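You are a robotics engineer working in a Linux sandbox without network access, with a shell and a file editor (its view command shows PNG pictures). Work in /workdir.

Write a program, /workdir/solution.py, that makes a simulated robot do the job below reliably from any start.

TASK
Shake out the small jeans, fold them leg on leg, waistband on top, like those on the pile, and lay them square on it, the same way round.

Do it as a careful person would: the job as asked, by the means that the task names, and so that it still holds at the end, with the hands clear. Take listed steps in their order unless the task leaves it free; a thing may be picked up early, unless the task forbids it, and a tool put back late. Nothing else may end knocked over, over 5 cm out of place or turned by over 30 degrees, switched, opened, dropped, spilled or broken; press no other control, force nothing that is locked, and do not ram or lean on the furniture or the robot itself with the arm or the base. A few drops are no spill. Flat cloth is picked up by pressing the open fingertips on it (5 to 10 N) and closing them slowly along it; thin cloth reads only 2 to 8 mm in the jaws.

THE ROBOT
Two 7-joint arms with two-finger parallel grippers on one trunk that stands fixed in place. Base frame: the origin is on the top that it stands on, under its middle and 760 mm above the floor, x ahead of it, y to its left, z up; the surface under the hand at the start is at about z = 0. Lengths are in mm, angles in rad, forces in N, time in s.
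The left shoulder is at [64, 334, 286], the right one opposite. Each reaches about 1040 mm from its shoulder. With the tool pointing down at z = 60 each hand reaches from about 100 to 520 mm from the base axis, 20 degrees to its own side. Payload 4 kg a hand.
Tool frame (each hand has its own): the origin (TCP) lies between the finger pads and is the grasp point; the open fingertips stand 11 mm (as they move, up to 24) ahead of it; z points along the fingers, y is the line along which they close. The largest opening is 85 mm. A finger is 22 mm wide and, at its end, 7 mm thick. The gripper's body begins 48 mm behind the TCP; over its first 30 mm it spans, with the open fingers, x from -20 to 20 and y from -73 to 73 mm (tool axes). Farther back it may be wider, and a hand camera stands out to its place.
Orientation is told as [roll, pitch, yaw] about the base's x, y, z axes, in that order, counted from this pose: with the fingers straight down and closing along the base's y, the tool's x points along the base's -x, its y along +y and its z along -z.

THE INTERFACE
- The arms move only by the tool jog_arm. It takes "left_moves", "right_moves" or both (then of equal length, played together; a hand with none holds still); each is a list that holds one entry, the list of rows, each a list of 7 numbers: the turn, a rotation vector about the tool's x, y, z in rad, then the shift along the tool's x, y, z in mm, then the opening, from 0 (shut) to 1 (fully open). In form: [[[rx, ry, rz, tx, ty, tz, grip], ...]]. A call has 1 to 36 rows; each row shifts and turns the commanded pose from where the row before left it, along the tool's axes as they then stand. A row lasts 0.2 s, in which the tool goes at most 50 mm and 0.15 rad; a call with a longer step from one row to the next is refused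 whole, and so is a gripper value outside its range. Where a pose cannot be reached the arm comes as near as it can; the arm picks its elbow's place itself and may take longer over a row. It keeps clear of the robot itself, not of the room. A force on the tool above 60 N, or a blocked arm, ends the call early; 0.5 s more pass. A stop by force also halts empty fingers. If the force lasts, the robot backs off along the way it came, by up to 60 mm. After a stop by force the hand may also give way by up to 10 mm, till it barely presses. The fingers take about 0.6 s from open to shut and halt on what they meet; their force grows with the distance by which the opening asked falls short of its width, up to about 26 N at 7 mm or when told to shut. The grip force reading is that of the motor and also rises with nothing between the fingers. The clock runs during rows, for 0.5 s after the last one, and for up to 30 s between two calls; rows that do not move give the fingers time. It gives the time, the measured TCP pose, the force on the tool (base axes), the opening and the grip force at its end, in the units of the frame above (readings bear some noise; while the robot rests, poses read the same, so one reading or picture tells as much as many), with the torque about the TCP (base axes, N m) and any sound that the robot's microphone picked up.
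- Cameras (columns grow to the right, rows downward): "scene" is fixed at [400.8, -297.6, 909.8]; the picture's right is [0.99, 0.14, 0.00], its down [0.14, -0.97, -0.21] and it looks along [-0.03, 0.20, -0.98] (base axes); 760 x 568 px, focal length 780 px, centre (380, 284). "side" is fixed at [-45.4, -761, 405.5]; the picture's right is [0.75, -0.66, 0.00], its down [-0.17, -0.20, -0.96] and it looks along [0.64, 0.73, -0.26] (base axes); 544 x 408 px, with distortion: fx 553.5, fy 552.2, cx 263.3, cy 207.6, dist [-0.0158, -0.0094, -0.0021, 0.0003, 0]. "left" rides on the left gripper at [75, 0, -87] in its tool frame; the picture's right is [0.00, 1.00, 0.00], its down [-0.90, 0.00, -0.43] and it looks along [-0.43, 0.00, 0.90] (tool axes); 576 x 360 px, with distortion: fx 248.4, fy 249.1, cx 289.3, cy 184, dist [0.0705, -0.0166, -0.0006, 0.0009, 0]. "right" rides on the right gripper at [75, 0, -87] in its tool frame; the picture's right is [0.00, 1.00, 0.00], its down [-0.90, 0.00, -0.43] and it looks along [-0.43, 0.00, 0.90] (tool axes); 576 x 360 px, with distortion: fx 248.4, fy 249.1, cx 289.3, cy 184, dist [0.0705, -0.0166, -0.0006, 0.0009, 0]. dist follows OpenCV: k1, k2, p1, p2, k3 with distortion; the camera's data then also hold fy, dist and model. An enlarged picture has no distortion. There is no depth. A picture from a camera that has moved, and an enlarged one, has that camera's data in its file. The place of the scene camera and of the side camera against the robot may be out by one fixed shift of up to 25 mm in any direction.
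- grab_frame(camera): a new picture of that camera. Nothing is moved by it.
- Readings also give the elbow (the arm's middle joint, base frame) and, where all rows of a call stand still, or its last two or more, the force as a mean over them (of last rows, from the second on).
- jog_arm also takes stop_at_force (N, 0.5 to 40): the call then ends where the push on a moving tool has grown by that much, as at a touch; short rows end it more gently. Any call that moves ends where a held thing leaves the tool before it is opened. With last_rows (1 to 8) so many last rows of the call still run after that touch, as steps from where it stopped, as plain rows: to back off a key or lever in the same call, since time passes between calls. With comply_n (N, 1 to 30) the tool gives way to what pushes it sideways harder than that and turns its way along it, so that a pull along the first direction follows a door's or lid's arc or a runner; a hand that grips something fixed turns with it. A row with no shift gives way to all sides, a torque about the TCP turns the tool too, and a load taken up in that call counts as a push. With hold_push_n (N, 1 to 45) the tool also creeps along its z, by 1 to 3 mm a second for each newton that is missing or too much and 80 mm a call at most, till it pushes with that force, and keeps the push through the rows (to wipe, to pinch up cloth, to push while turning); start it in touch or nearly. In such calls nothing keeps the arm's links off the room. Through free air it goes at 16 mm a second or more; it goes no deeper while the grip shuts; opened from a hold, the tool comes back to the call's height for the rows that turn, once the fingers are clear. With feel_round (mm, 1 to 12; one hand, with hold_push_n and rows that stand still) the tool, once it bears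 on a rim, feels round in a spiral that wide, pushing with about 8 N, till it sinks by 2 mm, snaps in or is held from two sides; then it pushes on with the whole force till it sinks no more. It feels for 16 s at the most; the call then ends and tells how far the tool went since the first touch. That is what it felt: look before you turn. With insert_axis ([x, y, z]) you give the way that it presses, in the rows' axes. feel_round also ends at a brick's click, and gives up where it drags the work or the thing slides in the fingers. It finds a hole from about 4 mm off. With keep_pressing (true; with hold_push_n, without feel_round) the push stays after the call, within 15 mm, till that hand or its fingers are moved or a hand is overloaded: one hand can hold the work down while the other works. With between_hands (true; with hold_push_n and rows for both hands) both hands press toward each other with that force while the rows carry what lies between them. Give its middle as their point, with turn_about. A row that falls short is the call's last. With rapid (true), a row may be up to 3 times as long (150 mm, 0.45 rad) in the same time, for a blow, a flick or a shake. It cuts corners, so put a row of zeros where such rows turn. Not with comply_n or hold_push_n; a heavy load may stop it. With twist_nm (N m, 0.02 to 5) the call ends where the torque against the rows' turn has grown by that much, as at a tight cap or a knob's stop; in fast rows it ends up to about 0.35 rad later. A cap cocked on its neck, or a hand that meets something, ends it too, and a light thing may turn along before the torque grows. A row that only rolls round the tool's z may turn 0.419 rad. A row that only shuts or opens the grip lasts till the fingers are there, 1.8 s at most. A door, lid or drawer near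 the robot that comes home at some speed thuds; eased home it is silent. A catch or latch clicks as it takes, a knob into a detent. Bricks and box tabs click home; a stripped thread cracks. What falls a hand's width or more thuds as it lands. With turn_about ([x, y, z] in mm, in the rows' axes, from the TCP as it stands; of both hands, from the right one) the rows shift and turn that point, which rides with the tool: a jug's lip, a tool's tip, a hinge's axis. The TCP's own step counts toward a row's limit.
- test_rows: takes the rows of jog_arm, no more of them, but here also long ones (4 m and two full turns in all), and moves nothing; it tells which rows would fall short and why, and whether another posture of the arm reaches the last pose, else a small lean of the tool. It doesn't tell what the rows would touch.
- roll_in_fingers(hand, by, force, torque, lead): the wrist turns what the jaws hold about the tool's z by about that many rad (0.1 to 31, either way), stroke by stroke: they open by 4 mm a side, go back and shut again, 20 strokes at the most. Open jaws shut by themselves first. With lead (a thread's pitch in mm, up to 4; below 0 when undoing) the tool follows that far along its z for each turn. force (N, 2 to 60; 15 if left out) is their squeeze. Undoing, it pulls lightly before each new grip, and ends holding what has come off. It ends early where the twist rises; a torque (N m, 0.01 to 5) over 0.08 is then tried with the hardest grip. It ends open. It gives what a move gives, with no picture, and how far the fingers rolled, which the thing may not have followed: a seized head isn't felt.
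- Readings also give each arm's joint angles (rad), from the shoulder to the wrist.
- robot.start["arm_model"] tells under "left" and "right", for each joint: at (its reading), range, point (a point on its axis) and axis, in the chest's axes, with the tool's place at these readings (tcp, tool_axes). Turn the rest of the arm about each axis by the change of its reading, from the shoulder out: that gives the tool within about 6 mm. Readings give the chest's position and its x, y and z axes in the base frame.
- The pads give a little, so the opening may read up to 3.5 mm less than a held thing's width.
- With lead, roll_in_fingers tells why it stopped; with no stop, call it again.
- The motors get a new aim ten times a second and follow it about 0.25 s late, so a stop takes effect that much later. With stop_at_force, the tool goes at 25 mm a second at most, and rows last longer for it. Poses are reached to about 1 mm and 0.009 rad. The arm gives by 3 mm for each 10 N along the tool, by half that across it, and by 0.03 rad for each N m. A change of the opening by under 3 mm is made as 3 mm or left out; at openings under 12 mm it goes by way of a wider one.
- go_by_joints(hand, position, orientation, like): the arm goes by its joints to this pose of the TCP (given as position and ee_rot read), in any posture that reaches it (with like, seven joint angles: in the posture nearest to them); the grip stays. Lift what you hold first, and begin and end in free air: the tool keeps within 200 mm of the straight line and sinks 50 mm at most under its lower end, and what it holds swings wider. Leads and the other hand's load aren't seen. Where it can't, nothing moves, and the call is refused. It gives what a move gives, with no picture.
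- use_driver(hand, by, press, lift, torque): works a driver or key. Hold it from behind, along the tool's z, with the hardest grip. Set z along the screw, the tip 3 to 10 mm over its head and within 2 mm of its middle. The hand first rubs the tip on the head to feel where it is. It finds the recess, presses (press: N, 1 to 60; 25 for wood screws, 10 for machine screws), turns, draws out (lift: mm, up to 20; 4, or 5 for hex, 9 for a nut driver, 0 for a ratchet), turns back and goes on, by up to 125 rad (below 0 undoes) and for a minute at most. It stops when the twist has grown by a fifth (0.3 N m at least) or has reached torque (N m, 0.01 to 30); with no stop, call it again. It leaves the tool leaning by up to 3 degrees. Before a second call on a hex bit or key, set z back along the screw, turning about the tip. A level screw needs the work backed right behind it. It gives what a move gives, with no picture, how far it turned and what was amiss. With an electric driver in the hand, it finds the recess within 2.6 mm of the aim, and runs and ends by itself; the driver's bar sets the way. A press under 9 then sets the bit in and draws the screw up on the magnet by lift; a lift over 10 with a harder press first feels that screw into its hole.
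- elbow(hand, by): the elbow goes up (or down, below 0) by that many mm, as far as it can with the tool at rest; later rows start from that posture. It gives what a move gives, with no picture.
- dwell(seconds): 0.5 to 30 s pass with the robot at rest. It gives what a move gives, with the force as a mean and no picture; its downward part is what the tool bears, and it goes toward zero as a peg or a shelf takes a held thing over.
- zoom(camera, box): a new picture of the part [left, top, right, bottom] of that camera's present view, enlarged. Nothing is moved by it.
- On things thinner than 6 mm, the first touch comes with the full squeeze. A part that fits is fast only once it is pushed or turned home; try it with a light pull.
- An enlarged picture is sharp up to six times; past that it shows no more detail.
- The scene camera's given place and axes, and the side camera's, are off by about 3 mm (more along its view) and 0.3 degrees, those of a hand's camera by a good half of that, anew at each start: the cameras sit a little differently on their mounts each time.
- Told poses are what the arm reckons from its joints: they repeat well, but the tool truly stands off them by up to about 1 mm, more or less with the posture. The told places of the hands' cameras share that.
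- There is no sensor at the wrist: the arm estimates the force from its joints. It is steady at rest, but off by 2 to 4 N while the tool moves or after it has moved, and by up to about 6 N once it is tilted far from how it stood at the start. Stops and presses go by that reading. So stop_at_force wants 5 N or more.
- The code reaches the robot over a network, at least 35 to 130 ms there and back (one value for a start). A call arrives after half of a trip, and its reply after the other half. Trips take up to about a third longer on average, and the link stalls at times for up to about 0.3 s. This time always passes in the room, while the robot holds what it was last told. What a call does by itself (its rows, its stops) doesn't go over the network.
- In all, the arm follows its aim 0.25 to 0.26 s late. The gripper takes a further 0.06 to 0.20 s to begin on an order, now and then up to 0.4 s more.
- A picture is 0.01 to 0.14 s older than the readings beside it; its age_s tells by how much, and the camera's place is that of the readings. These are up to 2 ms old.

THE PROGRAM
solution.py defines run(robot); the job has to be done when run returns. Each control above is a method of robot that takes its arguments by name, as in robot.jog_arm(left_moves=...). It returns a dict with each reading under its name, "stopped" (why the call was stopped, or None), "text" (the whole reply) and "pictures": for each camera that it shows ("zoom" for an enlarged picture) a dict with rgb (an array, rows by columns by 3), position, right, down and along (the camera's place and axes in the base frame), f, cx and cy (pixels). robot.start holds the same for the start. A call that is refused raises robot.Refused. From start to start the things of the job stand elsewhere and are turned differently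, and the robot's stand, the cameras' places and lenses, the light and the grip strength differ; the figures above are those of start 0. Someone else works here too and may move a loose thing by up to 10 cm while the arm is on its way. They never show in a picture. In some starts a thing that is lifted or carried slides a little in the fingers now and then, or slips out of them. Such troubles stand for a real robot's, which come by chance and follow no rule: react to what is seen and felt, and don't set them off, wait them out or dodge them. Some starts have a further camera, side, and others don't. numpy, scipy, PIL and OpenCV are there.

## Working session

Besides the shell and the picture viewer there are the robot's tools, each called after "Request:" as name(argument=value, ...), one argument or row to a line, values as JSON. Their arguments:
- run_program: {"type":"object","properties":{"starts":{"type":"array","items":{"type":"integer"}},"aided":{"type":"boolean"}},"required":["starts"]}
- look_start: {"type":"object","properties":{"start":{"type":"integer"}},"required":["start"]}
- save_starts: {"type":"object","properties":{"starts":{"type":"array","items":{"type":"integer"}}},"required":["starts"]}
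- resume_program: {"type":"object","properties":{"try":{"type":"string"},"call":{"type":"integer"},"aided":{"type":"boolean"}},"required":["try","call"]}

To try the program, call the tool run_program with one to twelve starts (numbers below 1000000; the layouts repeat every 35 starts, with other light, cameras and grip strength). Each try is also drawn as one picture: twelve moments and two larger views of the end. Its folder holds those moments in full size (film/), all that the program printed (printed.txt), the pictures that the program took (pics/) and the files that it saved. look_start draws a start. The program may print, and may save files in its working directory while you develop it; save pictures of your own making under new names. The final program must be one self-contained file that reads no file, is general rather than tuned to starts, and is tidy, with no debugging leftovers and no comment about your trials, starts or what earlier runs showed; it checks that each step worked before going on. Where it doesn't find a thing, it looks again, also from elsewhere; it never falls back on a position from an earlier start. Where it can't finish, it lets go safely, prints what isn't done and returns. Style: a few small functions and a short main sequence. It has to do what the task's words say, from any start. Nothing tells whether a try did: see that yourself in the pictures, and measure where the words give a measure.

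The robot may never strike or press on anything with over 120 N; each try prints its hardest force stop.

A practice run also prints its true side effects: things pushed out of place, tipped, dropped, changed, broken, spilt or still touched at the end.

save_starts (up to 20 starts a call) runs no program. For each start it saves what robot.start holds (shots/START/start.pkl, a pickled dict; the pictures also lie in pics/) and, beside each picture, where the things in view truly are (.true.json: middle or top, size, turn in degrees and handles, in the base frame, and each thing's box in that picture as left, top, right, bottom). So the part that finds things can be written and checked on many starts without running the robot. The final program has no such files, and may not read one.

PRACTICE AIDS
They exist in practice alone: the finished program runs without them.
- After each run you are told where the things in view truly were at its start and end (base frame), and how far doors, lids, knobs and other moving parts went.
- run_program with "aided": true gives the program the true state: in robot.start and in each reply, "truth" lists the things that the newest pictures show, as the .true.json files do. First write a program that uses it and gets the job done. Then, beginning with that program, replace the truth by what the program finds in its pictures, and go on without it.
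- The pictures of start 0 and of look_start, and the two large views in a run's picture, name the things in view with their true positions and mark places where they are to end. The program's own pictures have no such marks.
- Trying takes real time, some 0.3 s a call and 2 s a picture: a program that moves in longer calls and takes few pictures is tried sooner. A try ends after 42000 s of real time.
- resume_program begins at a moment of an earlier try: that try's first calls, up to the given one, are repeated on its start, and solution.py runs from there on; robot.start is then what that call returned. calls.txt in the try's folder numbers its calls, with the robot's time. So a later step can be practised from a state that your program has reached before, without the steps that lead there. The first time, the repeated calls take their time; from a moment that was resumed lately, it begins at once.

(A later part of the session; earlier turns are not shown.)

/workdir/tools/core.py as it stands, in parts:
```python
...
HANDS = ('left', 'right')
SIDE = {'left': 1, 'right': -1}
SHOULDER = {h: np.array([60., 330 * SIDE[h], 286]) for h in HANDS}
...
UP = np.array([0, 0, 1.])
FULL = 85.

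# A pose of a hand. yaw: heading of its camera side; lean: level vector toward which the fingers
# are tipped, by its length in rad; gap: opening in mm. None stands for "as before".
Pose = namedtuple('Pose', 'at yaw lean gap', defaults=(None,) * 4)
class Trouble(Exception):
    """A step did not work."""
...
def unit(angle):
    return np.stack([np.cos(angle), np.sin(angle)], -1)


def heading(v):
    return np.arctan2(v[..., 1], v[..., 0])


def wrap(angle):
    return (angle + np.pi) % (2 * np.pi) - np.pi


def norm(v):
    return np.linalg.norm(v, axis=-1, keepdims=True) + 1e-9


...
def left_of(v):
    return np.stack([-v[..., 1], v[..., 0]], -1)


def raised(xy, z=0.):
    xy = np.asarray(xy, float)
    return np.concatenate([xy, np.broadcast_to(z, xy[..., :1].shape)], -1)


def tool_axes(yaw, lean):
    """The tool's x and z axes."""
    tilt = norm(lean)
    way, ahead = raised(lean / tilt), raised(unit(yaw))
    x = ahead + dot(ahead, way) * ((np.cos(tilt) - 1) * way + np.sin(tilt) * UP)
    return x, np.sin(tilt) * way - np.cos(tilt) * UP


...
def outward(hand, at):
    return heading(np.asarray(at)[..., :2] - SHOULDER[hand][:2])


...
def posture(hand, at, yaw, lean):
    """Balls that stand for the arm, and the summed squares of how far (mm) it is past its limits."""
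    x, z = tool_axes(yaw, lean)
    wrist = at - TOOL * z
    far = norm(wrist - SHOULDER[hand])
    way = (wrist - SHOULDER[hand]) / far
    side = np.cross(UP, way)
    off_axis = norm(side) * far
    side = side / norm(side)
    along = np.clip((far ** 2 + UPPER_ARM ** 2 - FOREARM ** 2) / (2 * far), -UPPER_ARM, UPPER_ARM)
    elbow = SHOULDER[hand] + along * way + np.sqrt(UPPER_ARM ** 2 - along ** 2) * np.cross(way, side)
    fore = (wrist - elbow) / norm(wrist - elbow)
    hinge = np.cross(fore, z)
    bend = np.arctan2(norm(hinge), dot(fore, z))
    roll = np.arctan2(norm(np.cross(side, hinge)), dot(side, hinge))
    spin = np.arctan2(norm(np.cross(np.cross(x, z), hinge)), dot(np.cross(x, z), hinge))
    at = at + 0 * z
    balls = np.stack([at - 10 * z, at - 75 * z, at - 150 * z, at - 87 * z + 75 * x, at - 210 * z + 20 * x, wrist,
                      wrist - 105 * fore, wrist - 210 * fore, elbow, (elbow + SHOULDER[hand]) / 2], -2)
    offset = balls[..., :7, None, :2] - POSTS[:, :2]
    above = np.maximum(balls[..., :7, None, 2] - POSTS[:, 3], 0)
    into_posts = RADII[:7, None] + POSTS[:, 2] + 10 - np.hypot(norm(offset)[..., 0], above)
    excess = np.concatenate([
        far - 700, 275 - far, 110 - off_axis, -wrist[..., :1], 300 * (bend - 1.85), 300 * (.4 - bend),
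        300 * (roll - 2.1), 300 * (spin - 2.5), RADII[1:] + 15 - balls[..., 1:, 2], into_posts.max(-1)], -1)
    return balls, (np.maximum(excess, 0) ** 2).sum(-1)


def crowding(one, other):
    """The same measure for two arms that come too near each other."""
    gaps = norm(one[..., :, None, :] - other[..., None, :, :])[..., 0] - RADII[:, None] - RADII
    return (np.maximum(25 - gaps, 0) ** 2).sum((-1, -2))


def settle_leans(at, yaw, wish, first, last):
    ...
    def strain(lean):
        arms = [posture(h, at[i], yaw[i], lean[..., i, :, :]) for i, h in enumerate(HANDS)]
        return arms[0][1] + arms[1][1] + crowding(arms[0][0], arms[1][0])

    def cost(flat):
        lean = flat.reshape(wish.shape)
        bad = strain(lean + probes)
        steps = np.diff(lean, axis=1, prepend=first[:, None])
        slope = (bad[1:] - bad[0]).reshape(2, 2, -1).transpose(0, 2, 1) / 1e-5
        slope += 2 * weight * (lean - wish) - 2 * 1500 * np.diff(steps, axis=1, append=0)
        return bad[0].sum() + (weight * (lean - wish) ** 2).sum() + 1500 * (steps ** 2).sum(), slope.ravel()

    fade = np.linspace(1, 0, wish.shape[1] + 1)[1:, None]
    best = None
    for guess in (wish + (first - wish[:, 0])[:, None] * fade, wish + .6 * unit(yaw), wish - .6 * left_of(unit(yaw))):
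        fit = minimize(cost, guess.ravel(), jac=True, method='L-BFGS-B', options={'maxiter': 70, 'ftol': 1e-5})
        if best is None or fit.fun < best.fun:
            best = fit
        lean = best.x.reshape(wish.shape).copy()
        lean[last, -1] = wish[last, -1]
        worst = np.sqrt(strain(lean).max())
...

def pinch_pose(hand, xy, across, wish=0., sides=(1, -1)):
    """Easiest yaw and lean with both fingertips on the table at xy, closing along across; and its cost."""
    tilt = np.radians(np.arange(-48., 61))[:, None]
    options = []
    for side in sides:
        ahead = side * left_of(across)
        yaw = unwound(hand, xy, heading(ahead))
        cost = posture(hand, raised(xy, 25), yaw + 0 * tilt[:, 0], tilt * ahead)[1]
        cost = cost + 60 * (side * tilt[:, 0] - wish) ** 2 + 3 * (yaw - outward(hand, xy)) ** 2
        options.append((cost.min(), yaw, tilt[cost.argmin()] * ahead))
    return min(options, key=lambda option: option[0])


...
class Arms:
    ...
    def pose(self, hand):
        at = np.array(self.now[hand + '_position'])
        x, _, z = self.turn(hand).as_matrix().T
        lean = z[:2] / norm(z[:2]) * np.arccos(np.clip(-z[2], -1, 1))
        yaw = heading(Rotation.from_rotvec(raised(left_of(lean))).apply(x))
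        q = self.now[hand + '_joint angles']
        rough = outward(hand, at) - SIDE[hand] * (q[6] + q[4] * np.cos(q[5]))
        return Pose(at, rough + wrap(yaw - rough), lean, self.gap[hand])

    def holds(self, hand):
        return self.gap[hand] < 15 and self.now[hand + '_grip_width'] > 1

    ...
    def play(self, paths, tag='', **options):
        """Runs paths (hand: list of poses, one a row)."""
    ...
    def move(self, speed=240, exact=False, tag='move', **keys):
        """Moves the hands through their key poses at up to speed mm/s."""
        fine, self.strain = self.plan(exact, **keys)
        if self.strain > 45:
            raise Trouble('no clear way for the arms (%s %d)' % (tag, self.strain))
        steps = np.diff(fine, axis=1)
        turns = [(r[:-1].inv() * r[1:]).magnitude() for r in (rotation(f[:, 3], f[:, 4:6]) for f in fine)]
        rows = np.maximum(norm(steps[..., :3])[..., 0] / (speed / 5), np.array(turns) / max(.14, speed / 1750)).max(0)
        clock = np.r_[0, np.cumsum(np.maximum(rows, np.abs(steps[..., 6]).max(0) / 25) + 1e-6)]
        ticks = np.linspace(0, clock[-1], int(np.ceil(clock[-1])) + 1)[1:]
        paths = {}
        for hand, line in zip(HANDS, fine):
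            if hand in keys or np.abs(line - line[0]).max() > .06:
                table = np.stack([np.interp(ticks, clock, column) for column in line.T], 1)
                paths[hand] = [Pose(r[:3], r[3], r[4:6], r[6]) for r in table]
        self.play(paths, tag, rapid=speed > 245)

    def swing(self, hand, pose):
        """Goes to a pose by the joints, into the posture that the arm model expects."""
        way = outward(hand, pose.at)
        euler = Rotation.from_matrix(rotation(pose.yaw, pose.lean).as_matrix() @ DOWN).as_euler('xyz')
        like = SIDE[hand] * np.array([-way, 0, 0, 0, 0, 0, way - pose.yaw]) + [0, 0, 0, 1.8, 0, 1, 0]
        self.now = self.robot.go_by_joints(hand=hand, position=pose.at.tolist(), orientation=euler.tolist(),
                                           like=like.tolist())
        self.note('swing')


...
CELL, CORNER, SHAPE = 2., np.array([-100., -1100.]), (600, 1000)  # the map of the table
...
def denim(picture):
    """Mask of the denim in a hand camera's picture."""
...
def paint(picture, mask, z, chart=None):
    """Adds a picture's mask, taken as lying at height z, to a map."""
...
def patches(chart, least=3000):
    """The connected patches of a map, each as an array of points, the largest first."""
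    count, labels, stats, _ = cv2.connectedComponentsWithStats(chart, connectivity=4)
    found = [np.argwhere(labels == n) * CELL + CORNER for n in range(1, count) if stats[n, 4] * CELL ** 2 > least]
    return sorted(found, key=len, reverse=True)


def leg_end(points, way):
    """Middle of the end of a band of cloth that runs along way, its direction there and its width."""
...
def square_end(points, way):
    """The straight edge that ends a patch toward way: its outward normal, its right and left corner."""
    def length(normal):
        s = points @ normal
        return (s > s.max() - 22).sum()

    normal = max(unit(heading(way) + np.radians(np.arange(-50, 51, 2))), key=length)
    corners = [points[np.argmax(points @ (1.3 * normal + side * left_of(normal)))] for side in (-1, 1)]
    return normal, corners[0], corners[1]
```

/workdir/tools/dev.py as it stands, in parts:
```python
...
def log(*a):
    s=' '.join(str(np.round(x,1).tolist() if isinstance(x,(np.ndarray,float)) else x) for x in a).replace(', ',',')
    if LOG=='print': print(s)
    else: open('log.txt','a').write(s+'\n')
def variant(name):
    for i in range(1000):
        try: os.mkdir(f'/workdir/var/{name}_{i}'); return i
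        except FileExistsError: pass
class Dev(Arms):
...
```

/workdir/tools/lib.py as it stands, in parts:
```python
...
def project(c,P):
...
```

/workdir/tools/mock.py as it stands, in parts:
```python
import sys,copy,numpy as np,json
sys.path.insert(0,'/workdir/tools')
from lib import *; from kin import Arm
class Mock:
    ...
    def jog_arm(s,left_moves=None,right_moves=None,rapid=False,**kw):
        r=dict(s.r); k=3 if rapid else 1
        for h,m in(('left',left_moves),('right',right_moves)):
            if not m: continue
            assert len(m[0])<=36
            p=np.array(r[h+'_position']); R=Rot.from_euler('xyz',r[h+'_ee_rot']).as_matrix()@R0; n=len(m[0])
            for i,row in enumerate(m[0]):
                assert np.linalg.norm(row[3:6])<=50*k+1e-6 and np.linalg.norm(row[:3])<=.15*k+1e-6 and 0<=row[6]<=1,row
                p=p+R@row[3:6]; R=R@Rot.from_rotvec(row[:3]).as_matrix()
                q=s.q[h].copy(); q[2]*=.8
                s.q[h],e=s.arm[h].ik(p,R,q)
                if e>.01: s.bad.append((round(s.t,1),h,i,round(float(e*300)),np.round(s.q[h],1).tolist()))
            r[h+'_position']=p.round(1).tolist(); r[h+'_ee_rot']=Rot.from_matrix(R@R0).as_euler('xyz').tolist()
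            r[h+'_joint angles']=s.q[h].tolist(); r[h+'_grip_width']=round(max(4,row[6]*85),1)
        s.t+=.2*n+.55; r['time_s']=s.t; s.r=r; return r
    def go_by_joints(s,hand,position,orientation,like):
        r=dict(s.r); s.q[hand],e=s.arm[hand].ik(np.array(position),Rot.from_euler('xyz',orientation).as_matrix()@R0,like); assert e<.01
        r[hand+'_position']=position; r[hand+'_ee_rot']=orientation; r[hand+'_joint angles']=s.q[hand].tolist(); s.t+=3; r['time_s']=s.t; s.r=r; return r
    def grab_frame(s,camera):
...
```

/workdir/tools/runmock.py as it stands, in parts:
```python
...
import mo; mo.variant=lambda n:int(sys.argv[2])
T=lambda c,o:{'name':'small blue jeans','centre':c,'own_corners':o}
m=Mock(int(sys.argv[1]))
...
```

View /workdir/viz/a.png

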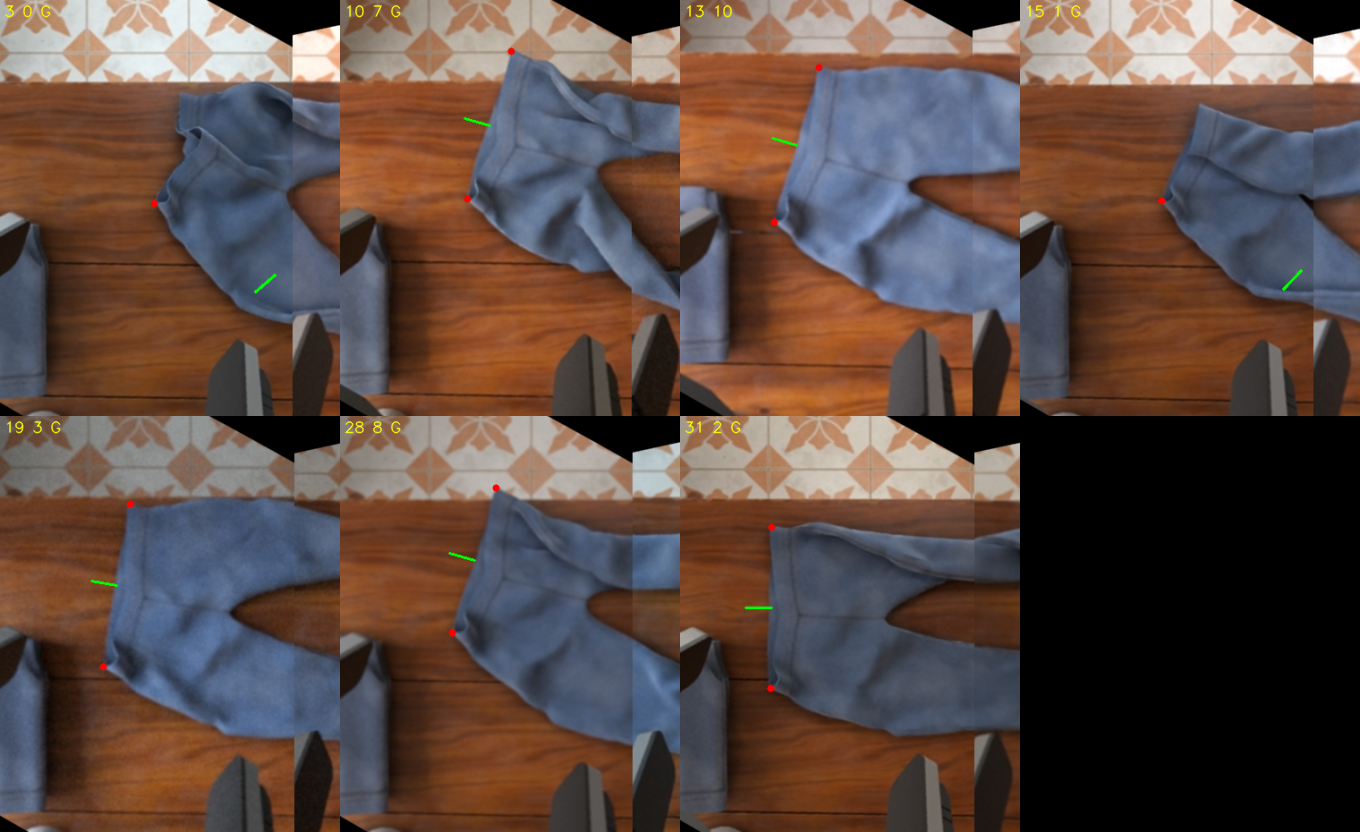

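```bash
cd /workdir; python3 - <<'E'
import re
s=open('tools/core.py').read()
s=s.replace('''    def length(normal):
        s = points @ normal
        return (s > s.max() - 22).sum()

    normal =''','''    def length(normal):
        s = points @ normal
        return (s > s.max() - 22).sum() * (1 + normal @ way)

    points = points[points @ way > (points @ way).max() - 130]
    normal =''')
s=s.replace("110 - off_axis","130 - off_axis")
s=s.replace('''        """Moves the hands through their key poses at up to speed mm/s."""
''','''        """Moves the hands through their key poses at up to speed mm/s."""
        for hand in keys:
            self.raise_elbow(hand)
''')
s=s.replace('''    def swing(self, hand, pose):''','''    def raise_elbow(self, hand):
        """Brings an elbow that has drifted aside back to where the arm model has it."""
        pose = self.pose(hand)
        expected = posture(hand, pose.at, pose.yaw, pose.lean)[0][8]
        sunk = expected[2] - self.now[hand + '_elbow'][2]
        if sunk > 25 and norm(expected - self.now[hand + '_elbow'])[0] > 150 and pose.at[2] > 90:
            self.now = self.robot.elbow(hand=hand, by=float(sunk))
            self.note('elbow %s %d' % (hand, sunk))

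    def swing(self, hand, pose):''')
open('tools/core.py','w').write(s)
s=open('tools/mock.py').read()
s=s.replace("            r[h+'_joint angles']=s.q[h].tolist(); r[h+'_grip_width']","            r[h+'_elbow']=s.arm[h].fk(s.q[h])[2][3].tolist(); r[h+'_joint angles']=s.q[h].tolist(); r[h+'_grip_width']")
s=s.replace("        r[hand+'_position']=position;","        r[hand+'_elbow']=s.arm[hand].fk(s.q[hand])[2][3].tolist(); r[hand+'_position']=position;")
s+="    def elbow(s,hand,by): return s.r\n"
open('tools/mock.py','w').write(s)
E
cp tools/steps.py tools/steps8.py
cat > tools/steps.py <<'E'
from dev import *
NIL=(0,0); V=lambda *x:np.array(x,float)
Grip=namedtuple('Grip','width inset push onesided anchor')
def tip_reach(gap):
    return 11+57*(np.sqrt(1-(gap/114-.1045)**2)-.7675)
def look_pose(hand,xy,z=400):
    way=outward(hand,xy); return Pose(raised(np.array(xy)-110*unit(way),z),way,.44*unit(way),FULL)
def look(a,tag,z=400,**spots):
    a.move(480,True,'look',**{h:[look_pose(h,xy,z)] for h,xy in spots.items()})
    for h in spots:
        if abs(a.now[h+'_joint angles'][2])>.9:
            try: a.swing(h,look_pose(h,spots[h],z))
            except a.robot.Refused as e: log('refused',e)
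    return a.pic(*spots,tag=tag)
def touch(a,spots,g,z):
    P={}
    for h,(e,n,wish,sides) in spots.items():
        xy=e+g.inset*n; _,yaw,lean=pinch_pose(h,xy,n,wish,sides); t=norm(lean)[0]
        d=tool_axes(yaw,lean)[1]
        P[h]=Pose(raised(xy,z+2+11*np.sin(t))-tip_reach(g.width)*d,yaw,lean,g.width)
    a.move(480,True,'over',**{h:[p._replace(at=p.at+100*UP)] for h,p in P.items()})
    a.move(240,True,'down',**{h:[p] for h,p in P.items()})
    a.play({h:[a.pose(h)]*4 for h in P},'press',hold_push_n=g.push)
def pinch(a,spots,g,z=4):
    """spots: hand -> (edge point, inward normal, lean wish, sides)"""
    touch(a,spots,g,z)
    n=int(np.ceil(g.width/7)); paths={}
    for h in spots:
        p=a.pose(h); way=raised(spots[h][1]); paths[h]=[]
        for k,gap in enumerate(np.linspace(g.width,0,n+1)[1:].tolist()+[0]*2):
            s=(g.width-max(gap,6))/2*g.onesided
            paths[h].append(p._replace(at=p.at+way*(s+.2*(k%2))+UP*(tip_reach(gap)-tip_reach(g.width)),gap=gap))
    a.play(paths,'close',hold_push_n=g.push)
def release(a,ways,gap=45):
    a.play({h:[a.pose(h)._replace(gap=gap)] for h in ways},'open')
    a.move(240,False,'off',**{h:[Pose(a.pose(h).at+raised(w,100))] for h,w in ways.items()})
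def shake(a,hands,stroke,n=2):
    a.play({h:[a.pose(h)._replace(at=a.pose(h).at+k*np.array(stroke)) for k in [1,1,0,0]*n] for h in hands},'shake',rapid=True)
def trail(a,h,x,y):
    s=SIDE[h]; p=a.pose(h); top=np.array([x,y,1060.]); o='left' if h=='right' else 'right'
    a.move(400,False,'lift',**{h:[Pose(p.at+200*UP*(p.at[2]<300)),Pose(top,outward(h,top),1.9*unit(outward(h,top)))],o:[Pose(),look_pose(o,(420,-s*330))]})
    a.play({h:[a.pose(h)]*3},'wait')
    a.move(200,False,'tail',**{h:[Pose(top+[0,s*110,-55]),Pose(top+[0,s*360,-270],0.,(1.1,0))],o:[Pose(),look_pose(o,(x+50,y-s*20))]})
def lay(a,xc,half,y0,y1,top,tag,yaw={'left':0.,'right':0.},shakes=0):
    X={h:xc+SIDE[h]*half for h in HANDS}
    mid=(a.pose('left').at+a.pose('right').at)/2
    a.move(350,False,'lift2',**{h:[Pose(a.pose(h).at+(150*UP if a.pose(h).at[2]<200 else 0)),Pose((X[h],min(mid[1]+60,y0),top+30),yaw[h],NIL)] for h in HANDS})
    if shakes: shake(a,HANDS,(0,-90,0),shakes)
    a.move(240,False,'start',**{h:[Pose((X[h],y0,top),None,NIL)] for h in HANDS})
    a.play({h:[a.pose(h)]*5 for h in HANDS},'wait')
    a.pic('side',tag=tag+' hang')
    a.move(220,False,'lay',**{h:[Pose((X[h],y0-120,top-90),None,NIL),Pose((X[h],y1+50,max(70,top-(y0-y1)+50))),Pose((X[h],y1,38))] for h in HANDS})
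    release(a,{h:np.array([0,-20.]) for h in HANDS})
def slide(a,edge,by,g,pinched):
    n=V(0,1)
    if pinched:
        pinch(a,{'right':(edge,n,0,(-1,))},g)
        a.move(160,False,'drag',right=[Pose(a.pose('right').at+V(0,-20,12)),Pose(a.pose('right').at+V(0,by,10))])
        release(a,{'right':V(0,-20)})
    else:
        touch(a,{'right':(edge+[0,30],V(1,0),0,(1,-1))},Grip(85,0,7,0,0),4)
        p=a.pose('right'); k=int(abs(by)/20)+1
        a.play({'right':[p._replace(at=p.at+V(0,by*(i+1)/k,0)) for i in range(k)]},'slide',hold_push_n=7)
        a.move(240,False,'off',right=[Pose(a.pose('right').at+100*UP)])
def fold(a,ends,g,tip):
    """ends: hand -> (from edge point, to edge point)"""
    N={h:(t-f)/norm(t-f) for h,(f,t) in ends.items()}
    pinch(a,{h:(ends[h][0],N[h],0,(1,-1)) for h in ends},g)
    K={}
    for h,(f,t) in ends.items():
        s=a.pose(h).at[:2]; e=t-g.anchor*N[h]; r=norm(e-s)[0]/2; z=24+.8*r
        K[h]=[Pose(raised(s+.7*r*N[h],z-10)),Pose(raised(e-.7*r*N[h],z),None,-tip*N[h]),Pose(raised(e,44))]
    a.move(160,False,'fold',**K); a.pic('left','right','scene',tag='folded held')
    release(a,{h:(15+60*tip)*N[h] for h in ends})
def deposit(a,waist,hem,u,C,e1,g,length,iron):
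    """u: from hem to waist; the right hand takes the waist"""
    e2=left_of(e1); W=lambda x,y,z:raised(C+x*e1+y*e2,z)
    pinch(a,{'right':(waist,-u,0,(-1,)),'left':(hem,u,0,(1,))},g,z=8)
    turn=wrap(heading(e1)-heading(u)); yaw={h:a.pose(h).yaw+turn for h in HANDS}
    mid=(waist+hem)/2; A=g.anchor; sw=400-A; sh=length-400-A; c=60
    cat=lambda s:(c*np.arcsinh(s/c),np.hypot(s,c)-c)
    (xw,zw),(xh,zh)=cat(sw),cat(sh)
    a.move(240,False,'raise',right=[Pose(raised(mid+230*u,200)),Pose(raised(mid+xw*u,zw+140))],left=[Pose(raised(mid-230*u,170)),Pose(raised(mid-xh*u,zh+140))])
    if not all(map(a.holds,HANDS)): raise Trouble('missed')
    half=(mid+C)/2; v=unit(heading(u)+turn/2)
    a.move(240,False,'carry',right=[Pose(raised(half+xw*v,zw+140),yaw['right']-turn/2,NIL),Pose(W(xw,-1,zw+115),yaw['right'],NIL)],left=[Pose(raised(half-xh*v,zh+140),yaw['left']-turn/2,NIL),Pose(W(-xh,20,zh+115),yaw['left'],NIL)])
    a.play({h:[a.pose(h)]*5 for h in HANDS},'wait'); a.pic('left','right','scene','side',tag='over pile')
    a.move(120,False,'lower',right=[Pose(W(xw,-1,zw+78)),Pose(W(175,-1,78+sw-132-15))],left=[Pose(W(-xh,20,zh+78)),Pose(W(-125,20,78+sh-132-8))])
    a.pic('side',tag='lowered')
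    a.move(140,False,'hem in',left=[Pose(W(-132+length-540-A,34,105))])
    a.pic('scene','side',tag='hem in')
    release(a,{'left':10*e1})
    a.move(400,False,'away',left=[look_pose('left',C+230*e2+130*e1,480)])
    a.pic('left','side',tag='hem released')
    a.move(140,False,'waist over',right=[Pose(W(110,-8,78+sw-132-20)),Pose(W(-132+A,-27,118))])
    a.pic('left','scene','side',tag='waist held')
    if iron:
        p=a.pose('right'); a.move(100,False,'put',right=[Pose(p.at-10*UP)])
        a.play({'right':[a.pose('right')]*3},'press',hold_push_n=4); p=a.pose('right')
        a.play({'right':[p._replace(at=p.at-raised(e1)*(k/2)+UP*(tip_reach(k)-tip_reach(0)),gap=k) for k in(20,35,50,65)]},'iron')
        a.move(240,False,'off',right=[Pose(a.pose('right').at+100*UP)])
    else: release(a,{'right':-10*e1})
E
cat > solution.py <<'E'
import sys; sys.path.insert(0,'/workdir/tools')
from steps import *
import traceback
FIRM=Grip(50,35,7,0,45)
def cloth(pics,C,z=6):
    ch=None
    for p in pics: ch=paint(p,denim(p),z,ch)
    i,j=((C-CORNER)/CELL).astype(int); ch[max(i-85,0):i+85,j-62:j+90]=0
    return patches(ch)[0]
def zoom(a,cam,pic,P,r=90):
    from lib import project
    u=project(pic,raised(P,5)[None])[0]; k=r*pic['f']/np.linalg.norm(raised(P)-pic['position'])
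    b=[int(max(u[0]-k*1.3,0)),int(max(u[1]-k,0)),int(min(u[0]+k*1.3,575)),int(min(u[1]+k,359))]
    if b[2]-b[0]>20 and b[3]-b[1]>20: a.robot.zoom(camera=cam,box=b); a.n+=1
def take_tail(a,h,C,g):
    s=SIDE[h]
    for k in range(3):
        pic=a.pic(h,tag='tail'); e,way,w=leg_end(cloth(pic,C),V(0,s)); log('tail',e,way,w)
        back=a.pose(h)
        pinch(a,{h:(e,-way,0,(s,))},g)
        try: a.move(240,False,'test',**{h:[Pose(a.pose(h).at+50*UP)]})
        except Trouble: pass
        if a.holds(h): return
        a.move(400,True,'back',**{h:[back]})
    raise Trouble('no tail')
def job(a):
    v=variant('e9')%12; log('variant',v)
    t=a.T['jeans']; C=V(*a.T['pile1']['centre'][:2]); px,py=C
    a.swing('left',look_pose('left',C+[120,-30])); a.swing('right',look_pose('right',t['centre'][:2]))
    a.pic('left','right',tag='heap')
    c=V(*t['centre'][:2]); p=V(*t['own_corners'][0][:2]); u=(c-p)/norm(c-p)
    pinch(a,{'right':(p+[12,0],u,0,(-1,))},Grip(60,15,7,0,0),z=8)
    trail(a,'right',400,min(60,py-190))
    take_tail(a,'left',C,FIRM)
    xc=min(px+115,400)
    lay(a,min(px+85,370),135,py-105,max(py-770,-480),735,'hems',{'left':-1.9*(v%2),'right':0.})
    for k in range(1):
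        pics=look(a,'open',left=(xc+40,py-270),right=(xc+40,py-620))
        n,r,l=square_end(cloth(pics,C),V(0,1)); t=left_of(n); w=norm(l-r)[0]; log('waist',n,r,l,w)
        zoom(a,'left',pics[0],(l+r)/2,140)
        ins=38; r=r+ins*t; l=l-ins*t
        while r[0]>px+315: r=r+5*t
        pinch(a,{'left':(r,-n,0,(1,)),'right':(l,-n,0,(1,))},FIRM)
        half=norm(a.pose('left').at-a.pose('right').at)[0]/2+3
        y1=max(py-830,-515); y0=max(y1+715,min(py-20,380) if v//2%2 else 0*py-999)
        lay(a,xc,half,y0,y1,745 if y0>py-110 else 705,'waist',shakes=3)
    pics=look(a,'flat',left=(xc+40,y1+560),right=(xc+40,y1+150))
    if y1>py-810:
        n,r,l=square_end(cloth(pics,C),V(0,-1)); e=(r+l)/2
        slide(a,e,py-860-e[1],FIRM,v%2)
        pics=look(a,'slid',left=(xc+40,py-270),right=(xc+40,py-680))
    P=cloth(pics,C); n,r,l=square_end(P,V(0,-1)); m=(r+l)/2; t=left_of(n)
    far,near=[square_end(P[s*(P-m)@t>0],-n) for s in(1,-1)]
    log('flat',n,r,l,norm(r-l),'far',*far,'near',*near)
    zoom(a,'right',pics[1],m,140); zoom(a,'left',pics[0],far[1]); zoom(a,'left',pics[0],near[2])
    g=[Grip(44,5,7,1,3),Grip(44,12,7,1,12),Grip(36,22,7,1,20)][v%3]; log(g)
    fold(a,{'left':(near[2]+25*n,far[1]+25*n),'right':(r-25*n,l-25*n)},g,.5*(v//6))
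    pics=look(a,'strip',left=(xc+100,py-270),right=(xc+100,py-680)); P=cloth(pics,C)
    waist,_,ww=leg_end(P,n); hem,_,hw=leg_end(P,-n); L=(waist-hem)@n; log('strip',waist,ww,hem,hw,L)
    zoom(a,'right',pics[1],waist,120); zoom(a,'left',pics[0],hem,120)
    deposit(a,waist,hem,n,C,V(1,0),[Grip(50,35,8,0,45),Grip(64,42,8,0,55)][v//3%2],L,v//2%2)
    a.move(480,True,'look',right=[look_pose('right',(350,-200))])
    pic=look(a,'end',330,left=C+[40,0]); a.pic('right','scene','side',tag='end'); zoom(a,'left',pic[0],C,190)
def run(robot):
    a=Dev(robot)
    try: job(a)
    except Exception: log(traceback.format_exc()[-600:]); a.pic('left','right','scene','side',tag='failed')
E
cat > tools/dry1.py <<'E'
import sys; sys.path.insert(0,'/workdir/tools')
import dev; dev.LOG='print'
from steps import *; from mock import Mock
import time
m=Mock(int(sys.argv[1])); a=Dev(m); a.pic=lambda *k,**kw:None
def note(tag):
    if a.strain>10 or 'elbow' in tag or len(sys.argv)>2: Dev.note(a,tag)
    a.strain=0
a.note=note
C=np.array(a.T['pile1']['centre'][:2]); px,py=C; t=a.T['jeans']; g=Grip(50,35,7,0,45)
t0=time.time(); print('====',sys.argv[1],C)
a.swing('left',look_pose('left',C+[120,-30])); a.swing('right',look_pose('right',t['centre'][:2]))
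pinch(a,{'right':(V(*t['own_corners'][0][:2]),V(0,1),0,(-1,))},g)
y=min(60,py-190); trail(a,'right',400,y)
pinch(a,{'left':(V(500,y-20),V(0,-1),0,(1,))},g)
xc=min(px+115,400)
lay(a,min(px+85,370),135,py-105,max(py-770,-480),735,'hems',{'left':-1.9,'right':0.})
look(a,'open',left=(xc+40,py-270),right=(xc+40,py-620))
n=unit(1.85); pinch(a,{'left':(V(xc+150,py-220),-n,0,(1,)),'right':(V(xc-20,py-170),-n,0,(1,))},g)
y1=max(py-830,-515); y0=max(y1+715,min(py-20,380))
lay(a,xc,92,y0,y1,745,'waist',shakes=3)
look(a,'flat',left=(xc+40,y1+560),right=(xc+40,y1+150))
if y1>py-810:
    slide(a,V(xc,y1-35),py-860-y1+35,g,0); look(a,'slid',left=(xc+40,py-270),right=(xc+40,py-680))
fold(a,{'left':(V(xc-199,py-190),V(xc+199,py-190)),'right':(V(xc-130,py-840),V(xc+130,py-840))},Grip(44,12,7,1,12),.5)
look(a,'strip',left=(xc+100,py-270),right=(xc+100,py-680))
deposit(a,V(xc+70,py-865),V(xc+134,py-165),V(0,-1),C,V(1,0),g,695,1)
a.move(480,True,'look',right=[look_pose('right',(350,-200))]); look(a,'end',330,left=C+[40,0])
print(m.bad[:6],m.t,time.time()-t0)
E
for s in 3 2 21 0 12 23; do python3 tools/dry1.py $s 2>&1 | cut -c1-250 | tail -12; done
```

```text
#2 [8.5/0] down s32 l:[286,366,400] w85.0 F[0,0,0] L[25,4] q[-0.2,-0.5,0.0,2.0,-0.0,1.2,0.0] r:[464,-181,27] w50.0 F[0,0,0] L[0,0] q[0.4,0.7,0.1,1.9,-0.1,0.5,-0.3] 
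#3 [30.4/2] elbow right 172 s0 l:[495,-88,765] w4 F[0,0,0] L[32,-57] q[0.4,0.3,-0.3,0.6,-0.4,1.2,1.2] r:[225,-88,765] w4 F[0,0,0] L[106,59] q[-0.2,-1.0,-0.4,2.2,0.6,-0.4,-1.6] 
Traceback (most recent call last):
  File "/workdir/tools/dry1.py", line 17, in <module>
    lay(a,min(px+85,370),135,py-105,max(py-770,-480),735,'hems',{'left':-1.9,'right':0.})
    ~~~^^^^^^^^^^^^^^^^^^^^^^^^^^^^^^^^^^^^^^^^^^^^^^^^^^^^^^^^^^^^^^^^^^^^^^^^^^^^^^^^^^
  File "/workdir/tools/steps.py", line 49, in lay
    a.move(240,False,'start',**{h:[Pose((X[h],y0,top),None,NIL)] for h in HANDS})
    ~~~~~~^^^^^^^^^^^^^^^^^^^^^^^^^^^^^^^^^^^^^^^^^^^^^^^^^^^^^^^^^^^^^^^^^^^^^^^
  File "/workdir/tools/core.py", line 231, in move
    raise Trouble('no clear way for the arms (%s %d)' % (tag, self.strain))
core.Trouble: no clear way for the arms (start 83)
==== 2 [425. 464.]
#1 [30.4/1] elbow right 185 s0 l:[505,-88,765] w4 F[0,0,0] L[40,-50] q[0.5,0.2,-0.2,0.6,-0.1,1.2,1.2] r:[235,-88,765] w4 F[0,0,0] L[110,52] q[-0.3,-1.1,-0.4,2.2,0.6,-0.4,-1.6] 
Traceback (most recent call last):
  File "/workdir/tools/dry1.py", line 17, in <module>
    lay(a,min(px+85,370),135,py-105,max(py-770,-480),735,'hems',{'left':-1.9,'right':0.})
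    ~~~^^^^^^^^^^^^^^^^^^^^^^^^^^^^^^^^^^^^^^^^^^^^^^^^^^^^^^^^^^^^^^^^^^^^^^^^^^^^^^^^^^
  File "/workdir/tools/steps.py", line 49, in lay
    a.move(240,False,'start',**{h:[Pose((X[h],y0,top),None,NIL)] for h in HANDS})
    ~~~~~~^^^^^^^^^^^^^^^^^^^^^^^^^^^^^^^^^^^^^^^^^^^^^^^^^^^^^^^^^^^^^^^^^^^^^^^
  File "/workdir/tools/core.py", line 231, in move
    raise Trouble('no clear way for the arms (%s %d)' % (tag, self.strain))
core.Trouble: no clear way for the arms (start 76)
#1 [7.3/0] over s33 l:[286,299,400] w85.0 F[0,0,0] L[25,-3] q[0.1,-0.5,0.0,2.0,-0.0,1.2,0.0] r:[493,-227,127] w50.0 F[0,0,0] L[0,0] q[0.3,0.5,0.2,1.8,-0.1,0.8,-0.1] 
#2 [8.5/1] down s33 l:[286,299,400] w85.0 F[0,0,0] L[25,-3] q[0.1,-0.5,0.0,2.0,-0.0,1.2,0.0] r:[493,-227,27] w50.0 F[0,0,0] L[0,0] q[0.3,0.7,0.1,1.9,-0.1,0.6,-0.1] 
#3 [30.4/2] elbow right 166 s0 l:[495,-88,765] w4 F[0,0,0] L[33,-56] q[0.4,0.3,-0.2,0.6,-0.4,1.2,1.2] r:[225,-88,765] w4 F[0,0,0] L[106,59] q[-0.2,-1.0,-0.4,2.2,0.5,-0.4,-1.5] 
#4 [45.3/3] over s14 l:[550,60,127] w50.0 F[0,0,0] L[0,0] q[0.7,0.8,0.4,1.4,-0.3,1.1,-0.6] r:[380,110,127] w50.0 F[0,0,0] L[0,0] q[0.6,0.8,-0.7,1.4,0.6,1.1,-1.1] 
#5 [64.5/4] lay s11 l:[482,-515,38] w4 F[0,0,0] L[35,-40] q[1.3,1.4,0.4,0.5,0.2,0.3,-1.5] r:[298,-515,38] w4 F[0,0,0] L[1,7] q[-0.6,0.6,0.2,2.3,-0.5,0.5,1.3] 
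Traceback (most recent call last):
  File "/workdir/tools/dry1.py", line 28, in <module>
    a.move(480,True,'look',right=[look_pose('right',(350,-200))]); look(a,'end',330,left=C+[40,0])
    ~~~~~~^^^^^^^^^^^^^^^^^^^^^^^^^^^^^^^^^^^^^^^^^^^^^^^^^^^^^^^
  File "/workdir/tools/core.py", line 231, in move
    raise Trouble('no clear way for the arms (%s %d)' % (tag, self.strain))
core.Trouble: no clear way for the arms (look 53)
==== 0 [325. 164.]
Traceback (most recent call last):
  File "/workdir/tools/dry1.py", line 17, in <module>
    lay(a,min(px+85,370),135,py-105,max(py-770,-480),735,'hems',{'left':-1.9,'right':0.})
    ~~~^^^^^^^^^^^^^^^^^^^^^^^^^^^^^^^^^^^^^^^^^^^^^^^^^^^^^^^^^^^^^^^^^^^^^^^^^^^^^^^^^^
  File "/workdir/tools/steps.py", line 47, in lay
    a.move(350,False,'lift2',**{h:[Pose(a.pose(h).at+(150*UP if a.pose(h).at[2]<200 else 0)),Pose((X[h],min(mid[1]+60,y0),top+30),yaw[h],NIL)] for h in HANDS})
    ~~~~~~^^^^^^^^^^^^^^^^^^^^^^^^^^^^^^^^^^^^^^^^^^^^^^^^^^^^^^^^^^^^^^^^^^^^^^^^^^^^^^^^^^^^^^^^^^^^^^^^^^^^^^^^^^^^^^^^^^^^^^^^^^^^^^^^^^^^^^^^^^^^^^^^^^^^^
  File "/workdir/tools/core.py", line 231, in move
    raise Trouble('no clear way for the arms (%s %d)' % (tag, self.strain))
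core.Trouble: no clear way for the arms (lift2 50)
==== 12 [425.  64.]
Traceback (most recent call last):
  File "/workdir/tools/dry1.py", line 17, in <module>
    lay(a,min(px+85,370),135,py-105,max(py-770,-480),735,'hems',{'left':-1.9,'right':0.})
    ~~~^^^^^^^^^^^^^^^^^^^^^^^^^^^^^^^^^^^^^^^^^^^^^^^^^^^^^^^^^^^^^^^^^^^^^^^^^^^^^^^^^^
  File "/workdir/tools/steps.py", line 47, in lay
    a.move(350,False,'lift2',**{h:[Pose(a.pose(h).at+(150*UP if a.pose(h).at[2]<200 else 0)),Pose((X[h],min(mid[1]+60,y0),top+30),yaw[h],NIL)] for h in HANDS})
    ~~~~~~^^^^^^^^^^^^^^^^^^^^^^^^^^^^^^^^^^^^^^^^^^^^^^^^^^^^^^^^^^^^^^^^^^^^^^^^^^^^^^^^^^^^^^^^^^^^^^^^^^^^^^^^^^^^^^^^^^^^^^^^^^^^^^^^^^^^^^^^^^^^^^^^^^^^^
  File "/workdir/tools/core.py", line 231, in move
    raise Trouble('no clear way for the arms (%s %d)' % (tag, self.strain))
core.Trouble: no clear way for the arms (lift2 124)
#1 [7.3/0] over s26 l:[254,196,400] w85.0 F[0,0,0] L[21,-14] q[0.6,-0.5,0.0,2.0,-0.0,1.2,0.0] r:[388,-406,128] w50.0 F[0,0,0] L[-3,0] q[0.0,0.4,0.3,2.1,-0.1,0.8,0.4] 
#2 [8.5/0] down s26 l:[254,196,400] w85.0 F[0,0,0] L[21,-14] q[0.6,-0.5,0.0,2.0,-0.0,1.2,0.0] r:[388,-406,28] w50.0 F[0,0,0] L[-3,0] q[-0.1,0.6,0.2,2.2,-0.2,0.4,0.4] 
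Traceback (most recent call last):
  File "/workdir/tools/dry1.py", line 17, in <module>
    lay(a,min(px+85,370),135,py-105,max(py-770,-480),735,'hems',{'left':-1.9,'right':0.})
    ~~~^^^^^^^^^^^^^^^^^^^^^^^^^^^^^^^^^^^^^^^^^^^^^^^^^^^^^^^^^^^^^^^^^^^^^^^^^^^^^^^^^^
  File "/workdir/tools/steps.py", line 47, in lay
    a.move(350,False,'lift2',**{h:[Pose(a.pose(h).at+(150*UP if a.pose(h).at[2]<200 else 0)),Pose((X[h],min(mid[1]+60,y0),top+30),yaw[h],NIL)] for h in HANDS})
    ~~~~~~^^^^^^^^^^^^^^^^^^^^^^^^^^^^^^^^^^^^^^^^^^^^^^^^^^^^^^^^^^^^^^^^^^^^^^^^^^^^^^^^^^^^^^^^^^^^^^^^^^^^^^^^^^^^^^^^^^^^^^^^^^^^^^^^^^^^^^^^^^^^^^^^^^^^^
  File "/workdir/tools/core.py", line 231, in move
    raise Trouble('no clear way for the arms (%s %d)' % (tag, self.strain))
core.Trouble: no clear way for the arms (lift2 110)
```

```bash
cd /workdir; python3 - <<'E'
s=open('tools/core.py').read()
old=s[s.index("    fade = np.linspace(1, 0, wish.shape[1] + 1)"):s.index("def pinch_pose")]
new='''    def refined(guess):
        fit = minimize(cost, guess.ravel(), jac=True, method='L-BFGS-B', options={'maxiter': 70, 'ftol': 1e-5})
        lean = fit.x.reshape(wish.shape)
        lean[last, -1] = wish[last, -1]
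        return lean, np.sqrt(strain(lean).max())

    fade = np.linspace(1, 0, wish.shape[1] + 1)[1:, None]
    best = refined(wish + (first - wish[:, 0])[:, None] * fade)
    if best[1] < 12:
        return best
    guess = best[0].copy()
    for i in (0, 1, 0):
        other = posture(HANDS[1 - i], at[1 - i], yaw[1 - i], guess[1 - i])[0]
        balls, bad = posture(HANDS[i], at[i][:, None], yaw[i][:, None] + 0 * LEANS[:, 0], LEANS)
        off = LEANS - wish[i][:, None]
        guess[i] = cheapest_chain(bad + crowding(balls, other[:, None]) + (weight[i][:, None] * off ** 2).sum(-1), first[i])
    return min(best, refined(guess), key=lambda found: found[1])


def cheapest_chain(costs, first):
    """One of LEANS for each row of costs, so that costs and changes of lean are least in all."""
    change = 1500 * ((LEANS[:, None] - LEANS) ** 2).sum(-1)
    totals = [1500 * ((LEANS - first) ** 2).sum(-1) + costs[0]]
    for cost in costs[1:]:
        totals.append((totals[-1] + change).min(1) + cost)
    chain = [totals[-1].argmin()]
    for total in totals[-2::-1]:
        chain.append((total + change[chain[-1]]).argmin())
    return LEANS[chain[::-1]]


'''
s=s.replace(old,new)
s=s.replace("FULL = 85.\n","FULL = 85.\nLEANS = np.array([(x, y) for x in np.arange(-10, 11) for y in np.arange(-10, 11) if np.hypot(x, y) < 10.5]) * .2\n")
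open('tools/core.py','w').write(s)
s=open('tools/steps.py').read()
s=s.replace("    way=outward(hand,xy); return Pose(raised(np.array(xy)-110*unit(way),z),way,.44*unit(way),FULL)",
"""    way=outward(hand,xy); far=norm(xy-SHOULDER[hand][:2])[0]-110; more=max(275-far,0)
    return Pose(raised(SHOULDER[hand][:2]+(far+.6*more)*unit(way),z),way,(.44-more/700)*unit(way),FULL)""")
s=s.replace("Pose((X[h],min(mid[1]+60,y0),top+30),yaw[h],NIL)","Pose((X[h],max(y0-200,60),top+15),yaw[h],NIL)")
open('tools/steps.py','w').write(s)
E
for s in 3 2 21 0 12 23; do python3 tools/dry1.py $s 2>&1 | grep -vE '^ +(File|~|a\.|lay|raise|dep|fold)' | cut -c1-250 | tail -12; done
```

```text
==== 3 [275. 414.]
[] 112.35000000000001 3.4320504665374756
==== 2 [425. 464.]
#1 [105.7/3] elbow right 85 s0 l:[466,629,480] w85.0 F[0,0,0] L[8,6] q[-0.7,0.4,-0.1,0.8,0.0,1.8,-0.0] r:[338,437,118] w4 F[0,0,0] L[46,44] q[1.9,1.3,1.0,1.4,0.3,-0.0,-0.6] 
#2 [108.9/3] elbow right 94 s0 l:[466,629,480] w85.0 F[0,0,0] L[8,6] q[-0.7,0.4,-0.1,0.8,0.0,1.8,-0.0] r:[306,437,102] w65.0 F[0,0,0] L[46,44] q[2.0,1.3,1.0,1.4,0.3,0.0,-0.6] 
#3 [110.1/3] elbow right 65 s0 l:[466,629,480] w85.0 F[0,0,0] L[8,6] q[-0.7,0.4,-0.1,0.8,0.0,1.8,-0.0] r:[306,437,202] w65.0 F[0,0,0] L[44,46] q[1.9,1.1,0.9,1.4,0.4,0.0,-0.5] 
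[] 113.35000000000002 2.6618845462799072
==== 21 [275. 314.]
#1 [43.7/1] over s14 l:[550,60,127] w50.0 F[0,0,0] L[0,0] q[0.7,0.8,0.4,1.4,-0.3,1.1,-0.6] r:[380,110,127] w50.0 F[0,0,0] L[0,0] q[0.6,0.8,-0.6,1.4,0.5,1.1,-1.0] 
[] 111.95 2.1578571796417236
==== 0 [325. 164.]
#1 [30.2/0] elbow right 53 s0 l:[505,60,750] w4 F[0,0,0] L[45,-29] q[0.4,0.1,-0.1,0.6,0.0,1.5,1.3] r:[235,60,750] w4 F[0,0,0] L[40,32] q[-1.0,-0.5,-0.7,0.6,-1.1,1.9,-0.6] 
#2 [32.5/0] elbow right 57 s0 l:[505,59,735] w4 F[0,0,0] L[43,-27] q[0.5,0.1,-0.1,0.6,-0.0,1.5,1.4] r:[235,59,735] w4 F[0,0,0] L[35,32] q[-1.2,-0.5,-0.6,0.6,-1.3,2.0,-0.6] 
#3 [42.4/1] over s28 l:[560,-90,127] w50.0 F[0,0,0] L[0,0] q[0.8,1.0,0.3,0.9,-0.3,1.3,-0.8] r:[390,-40,127] w50.0 F[0,0,0] L[0,0] q[0.2,0.7,-0.9,1.8,0.6,1.0,-1.0] 
#4 [42.4/1] elbow right 39 s0 l:[560,-90,127] w50.0 F[0,0,0] L[0,0] q[0.8,1.0,0.3,0.9,-0.3,1.3,-0.8] r:[390,-40,127] w50.0 F[0,0,0] L[0,0] q[0.2,0.7,-0.9,1.8,0.6,1.0,-1.0] 
[] 118.85 2.387995958328247
==== 12 [425.  64.]
#1 [30.2/1] elbow right 30 s0 l:[505,60,750] w4 F[0,0,0] L[46,-28] q[0.5,0.1,-0.1,0.6,0.0,1.5,1.3] r:[235,60,750] w4 F[0,0,0] L[17,58] q[-0.9,-0.4,-0.6,1.0,-1.4,1.8,-0.6] 
#2 [37.6/1] lay s33 l:[505,-480,38] w4 F[0,0,0] L[23,-39] q[1.1,1.4,-0.0,0.6,0.1,0.4,0.8] r:[235,-480,38] w4 F[0,0,0] L[-5,9] q[-0.6,0.5,0.2,2.4,-0.3,0.4,1.1] 
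Traceback (most recent call last):
core.Trouble: no clear way for the arms (over 71)
==== 23 [225. 164.]
#1 [42.2/1] elbow right 46 s0 l:[500,-90,127] w50.0 F[0,0,0] L[0,0] q[0.9,0.9,0.3,1.1,-0.3,1.2,-0.9] r:[330,-40,127] w50.0 F[0,0,0] L[0,0] q[0.2,0.7,-1.0,1.9,0.7,0.9,-1.2] 
[] 118.44999999999997 2.582557439804077
```

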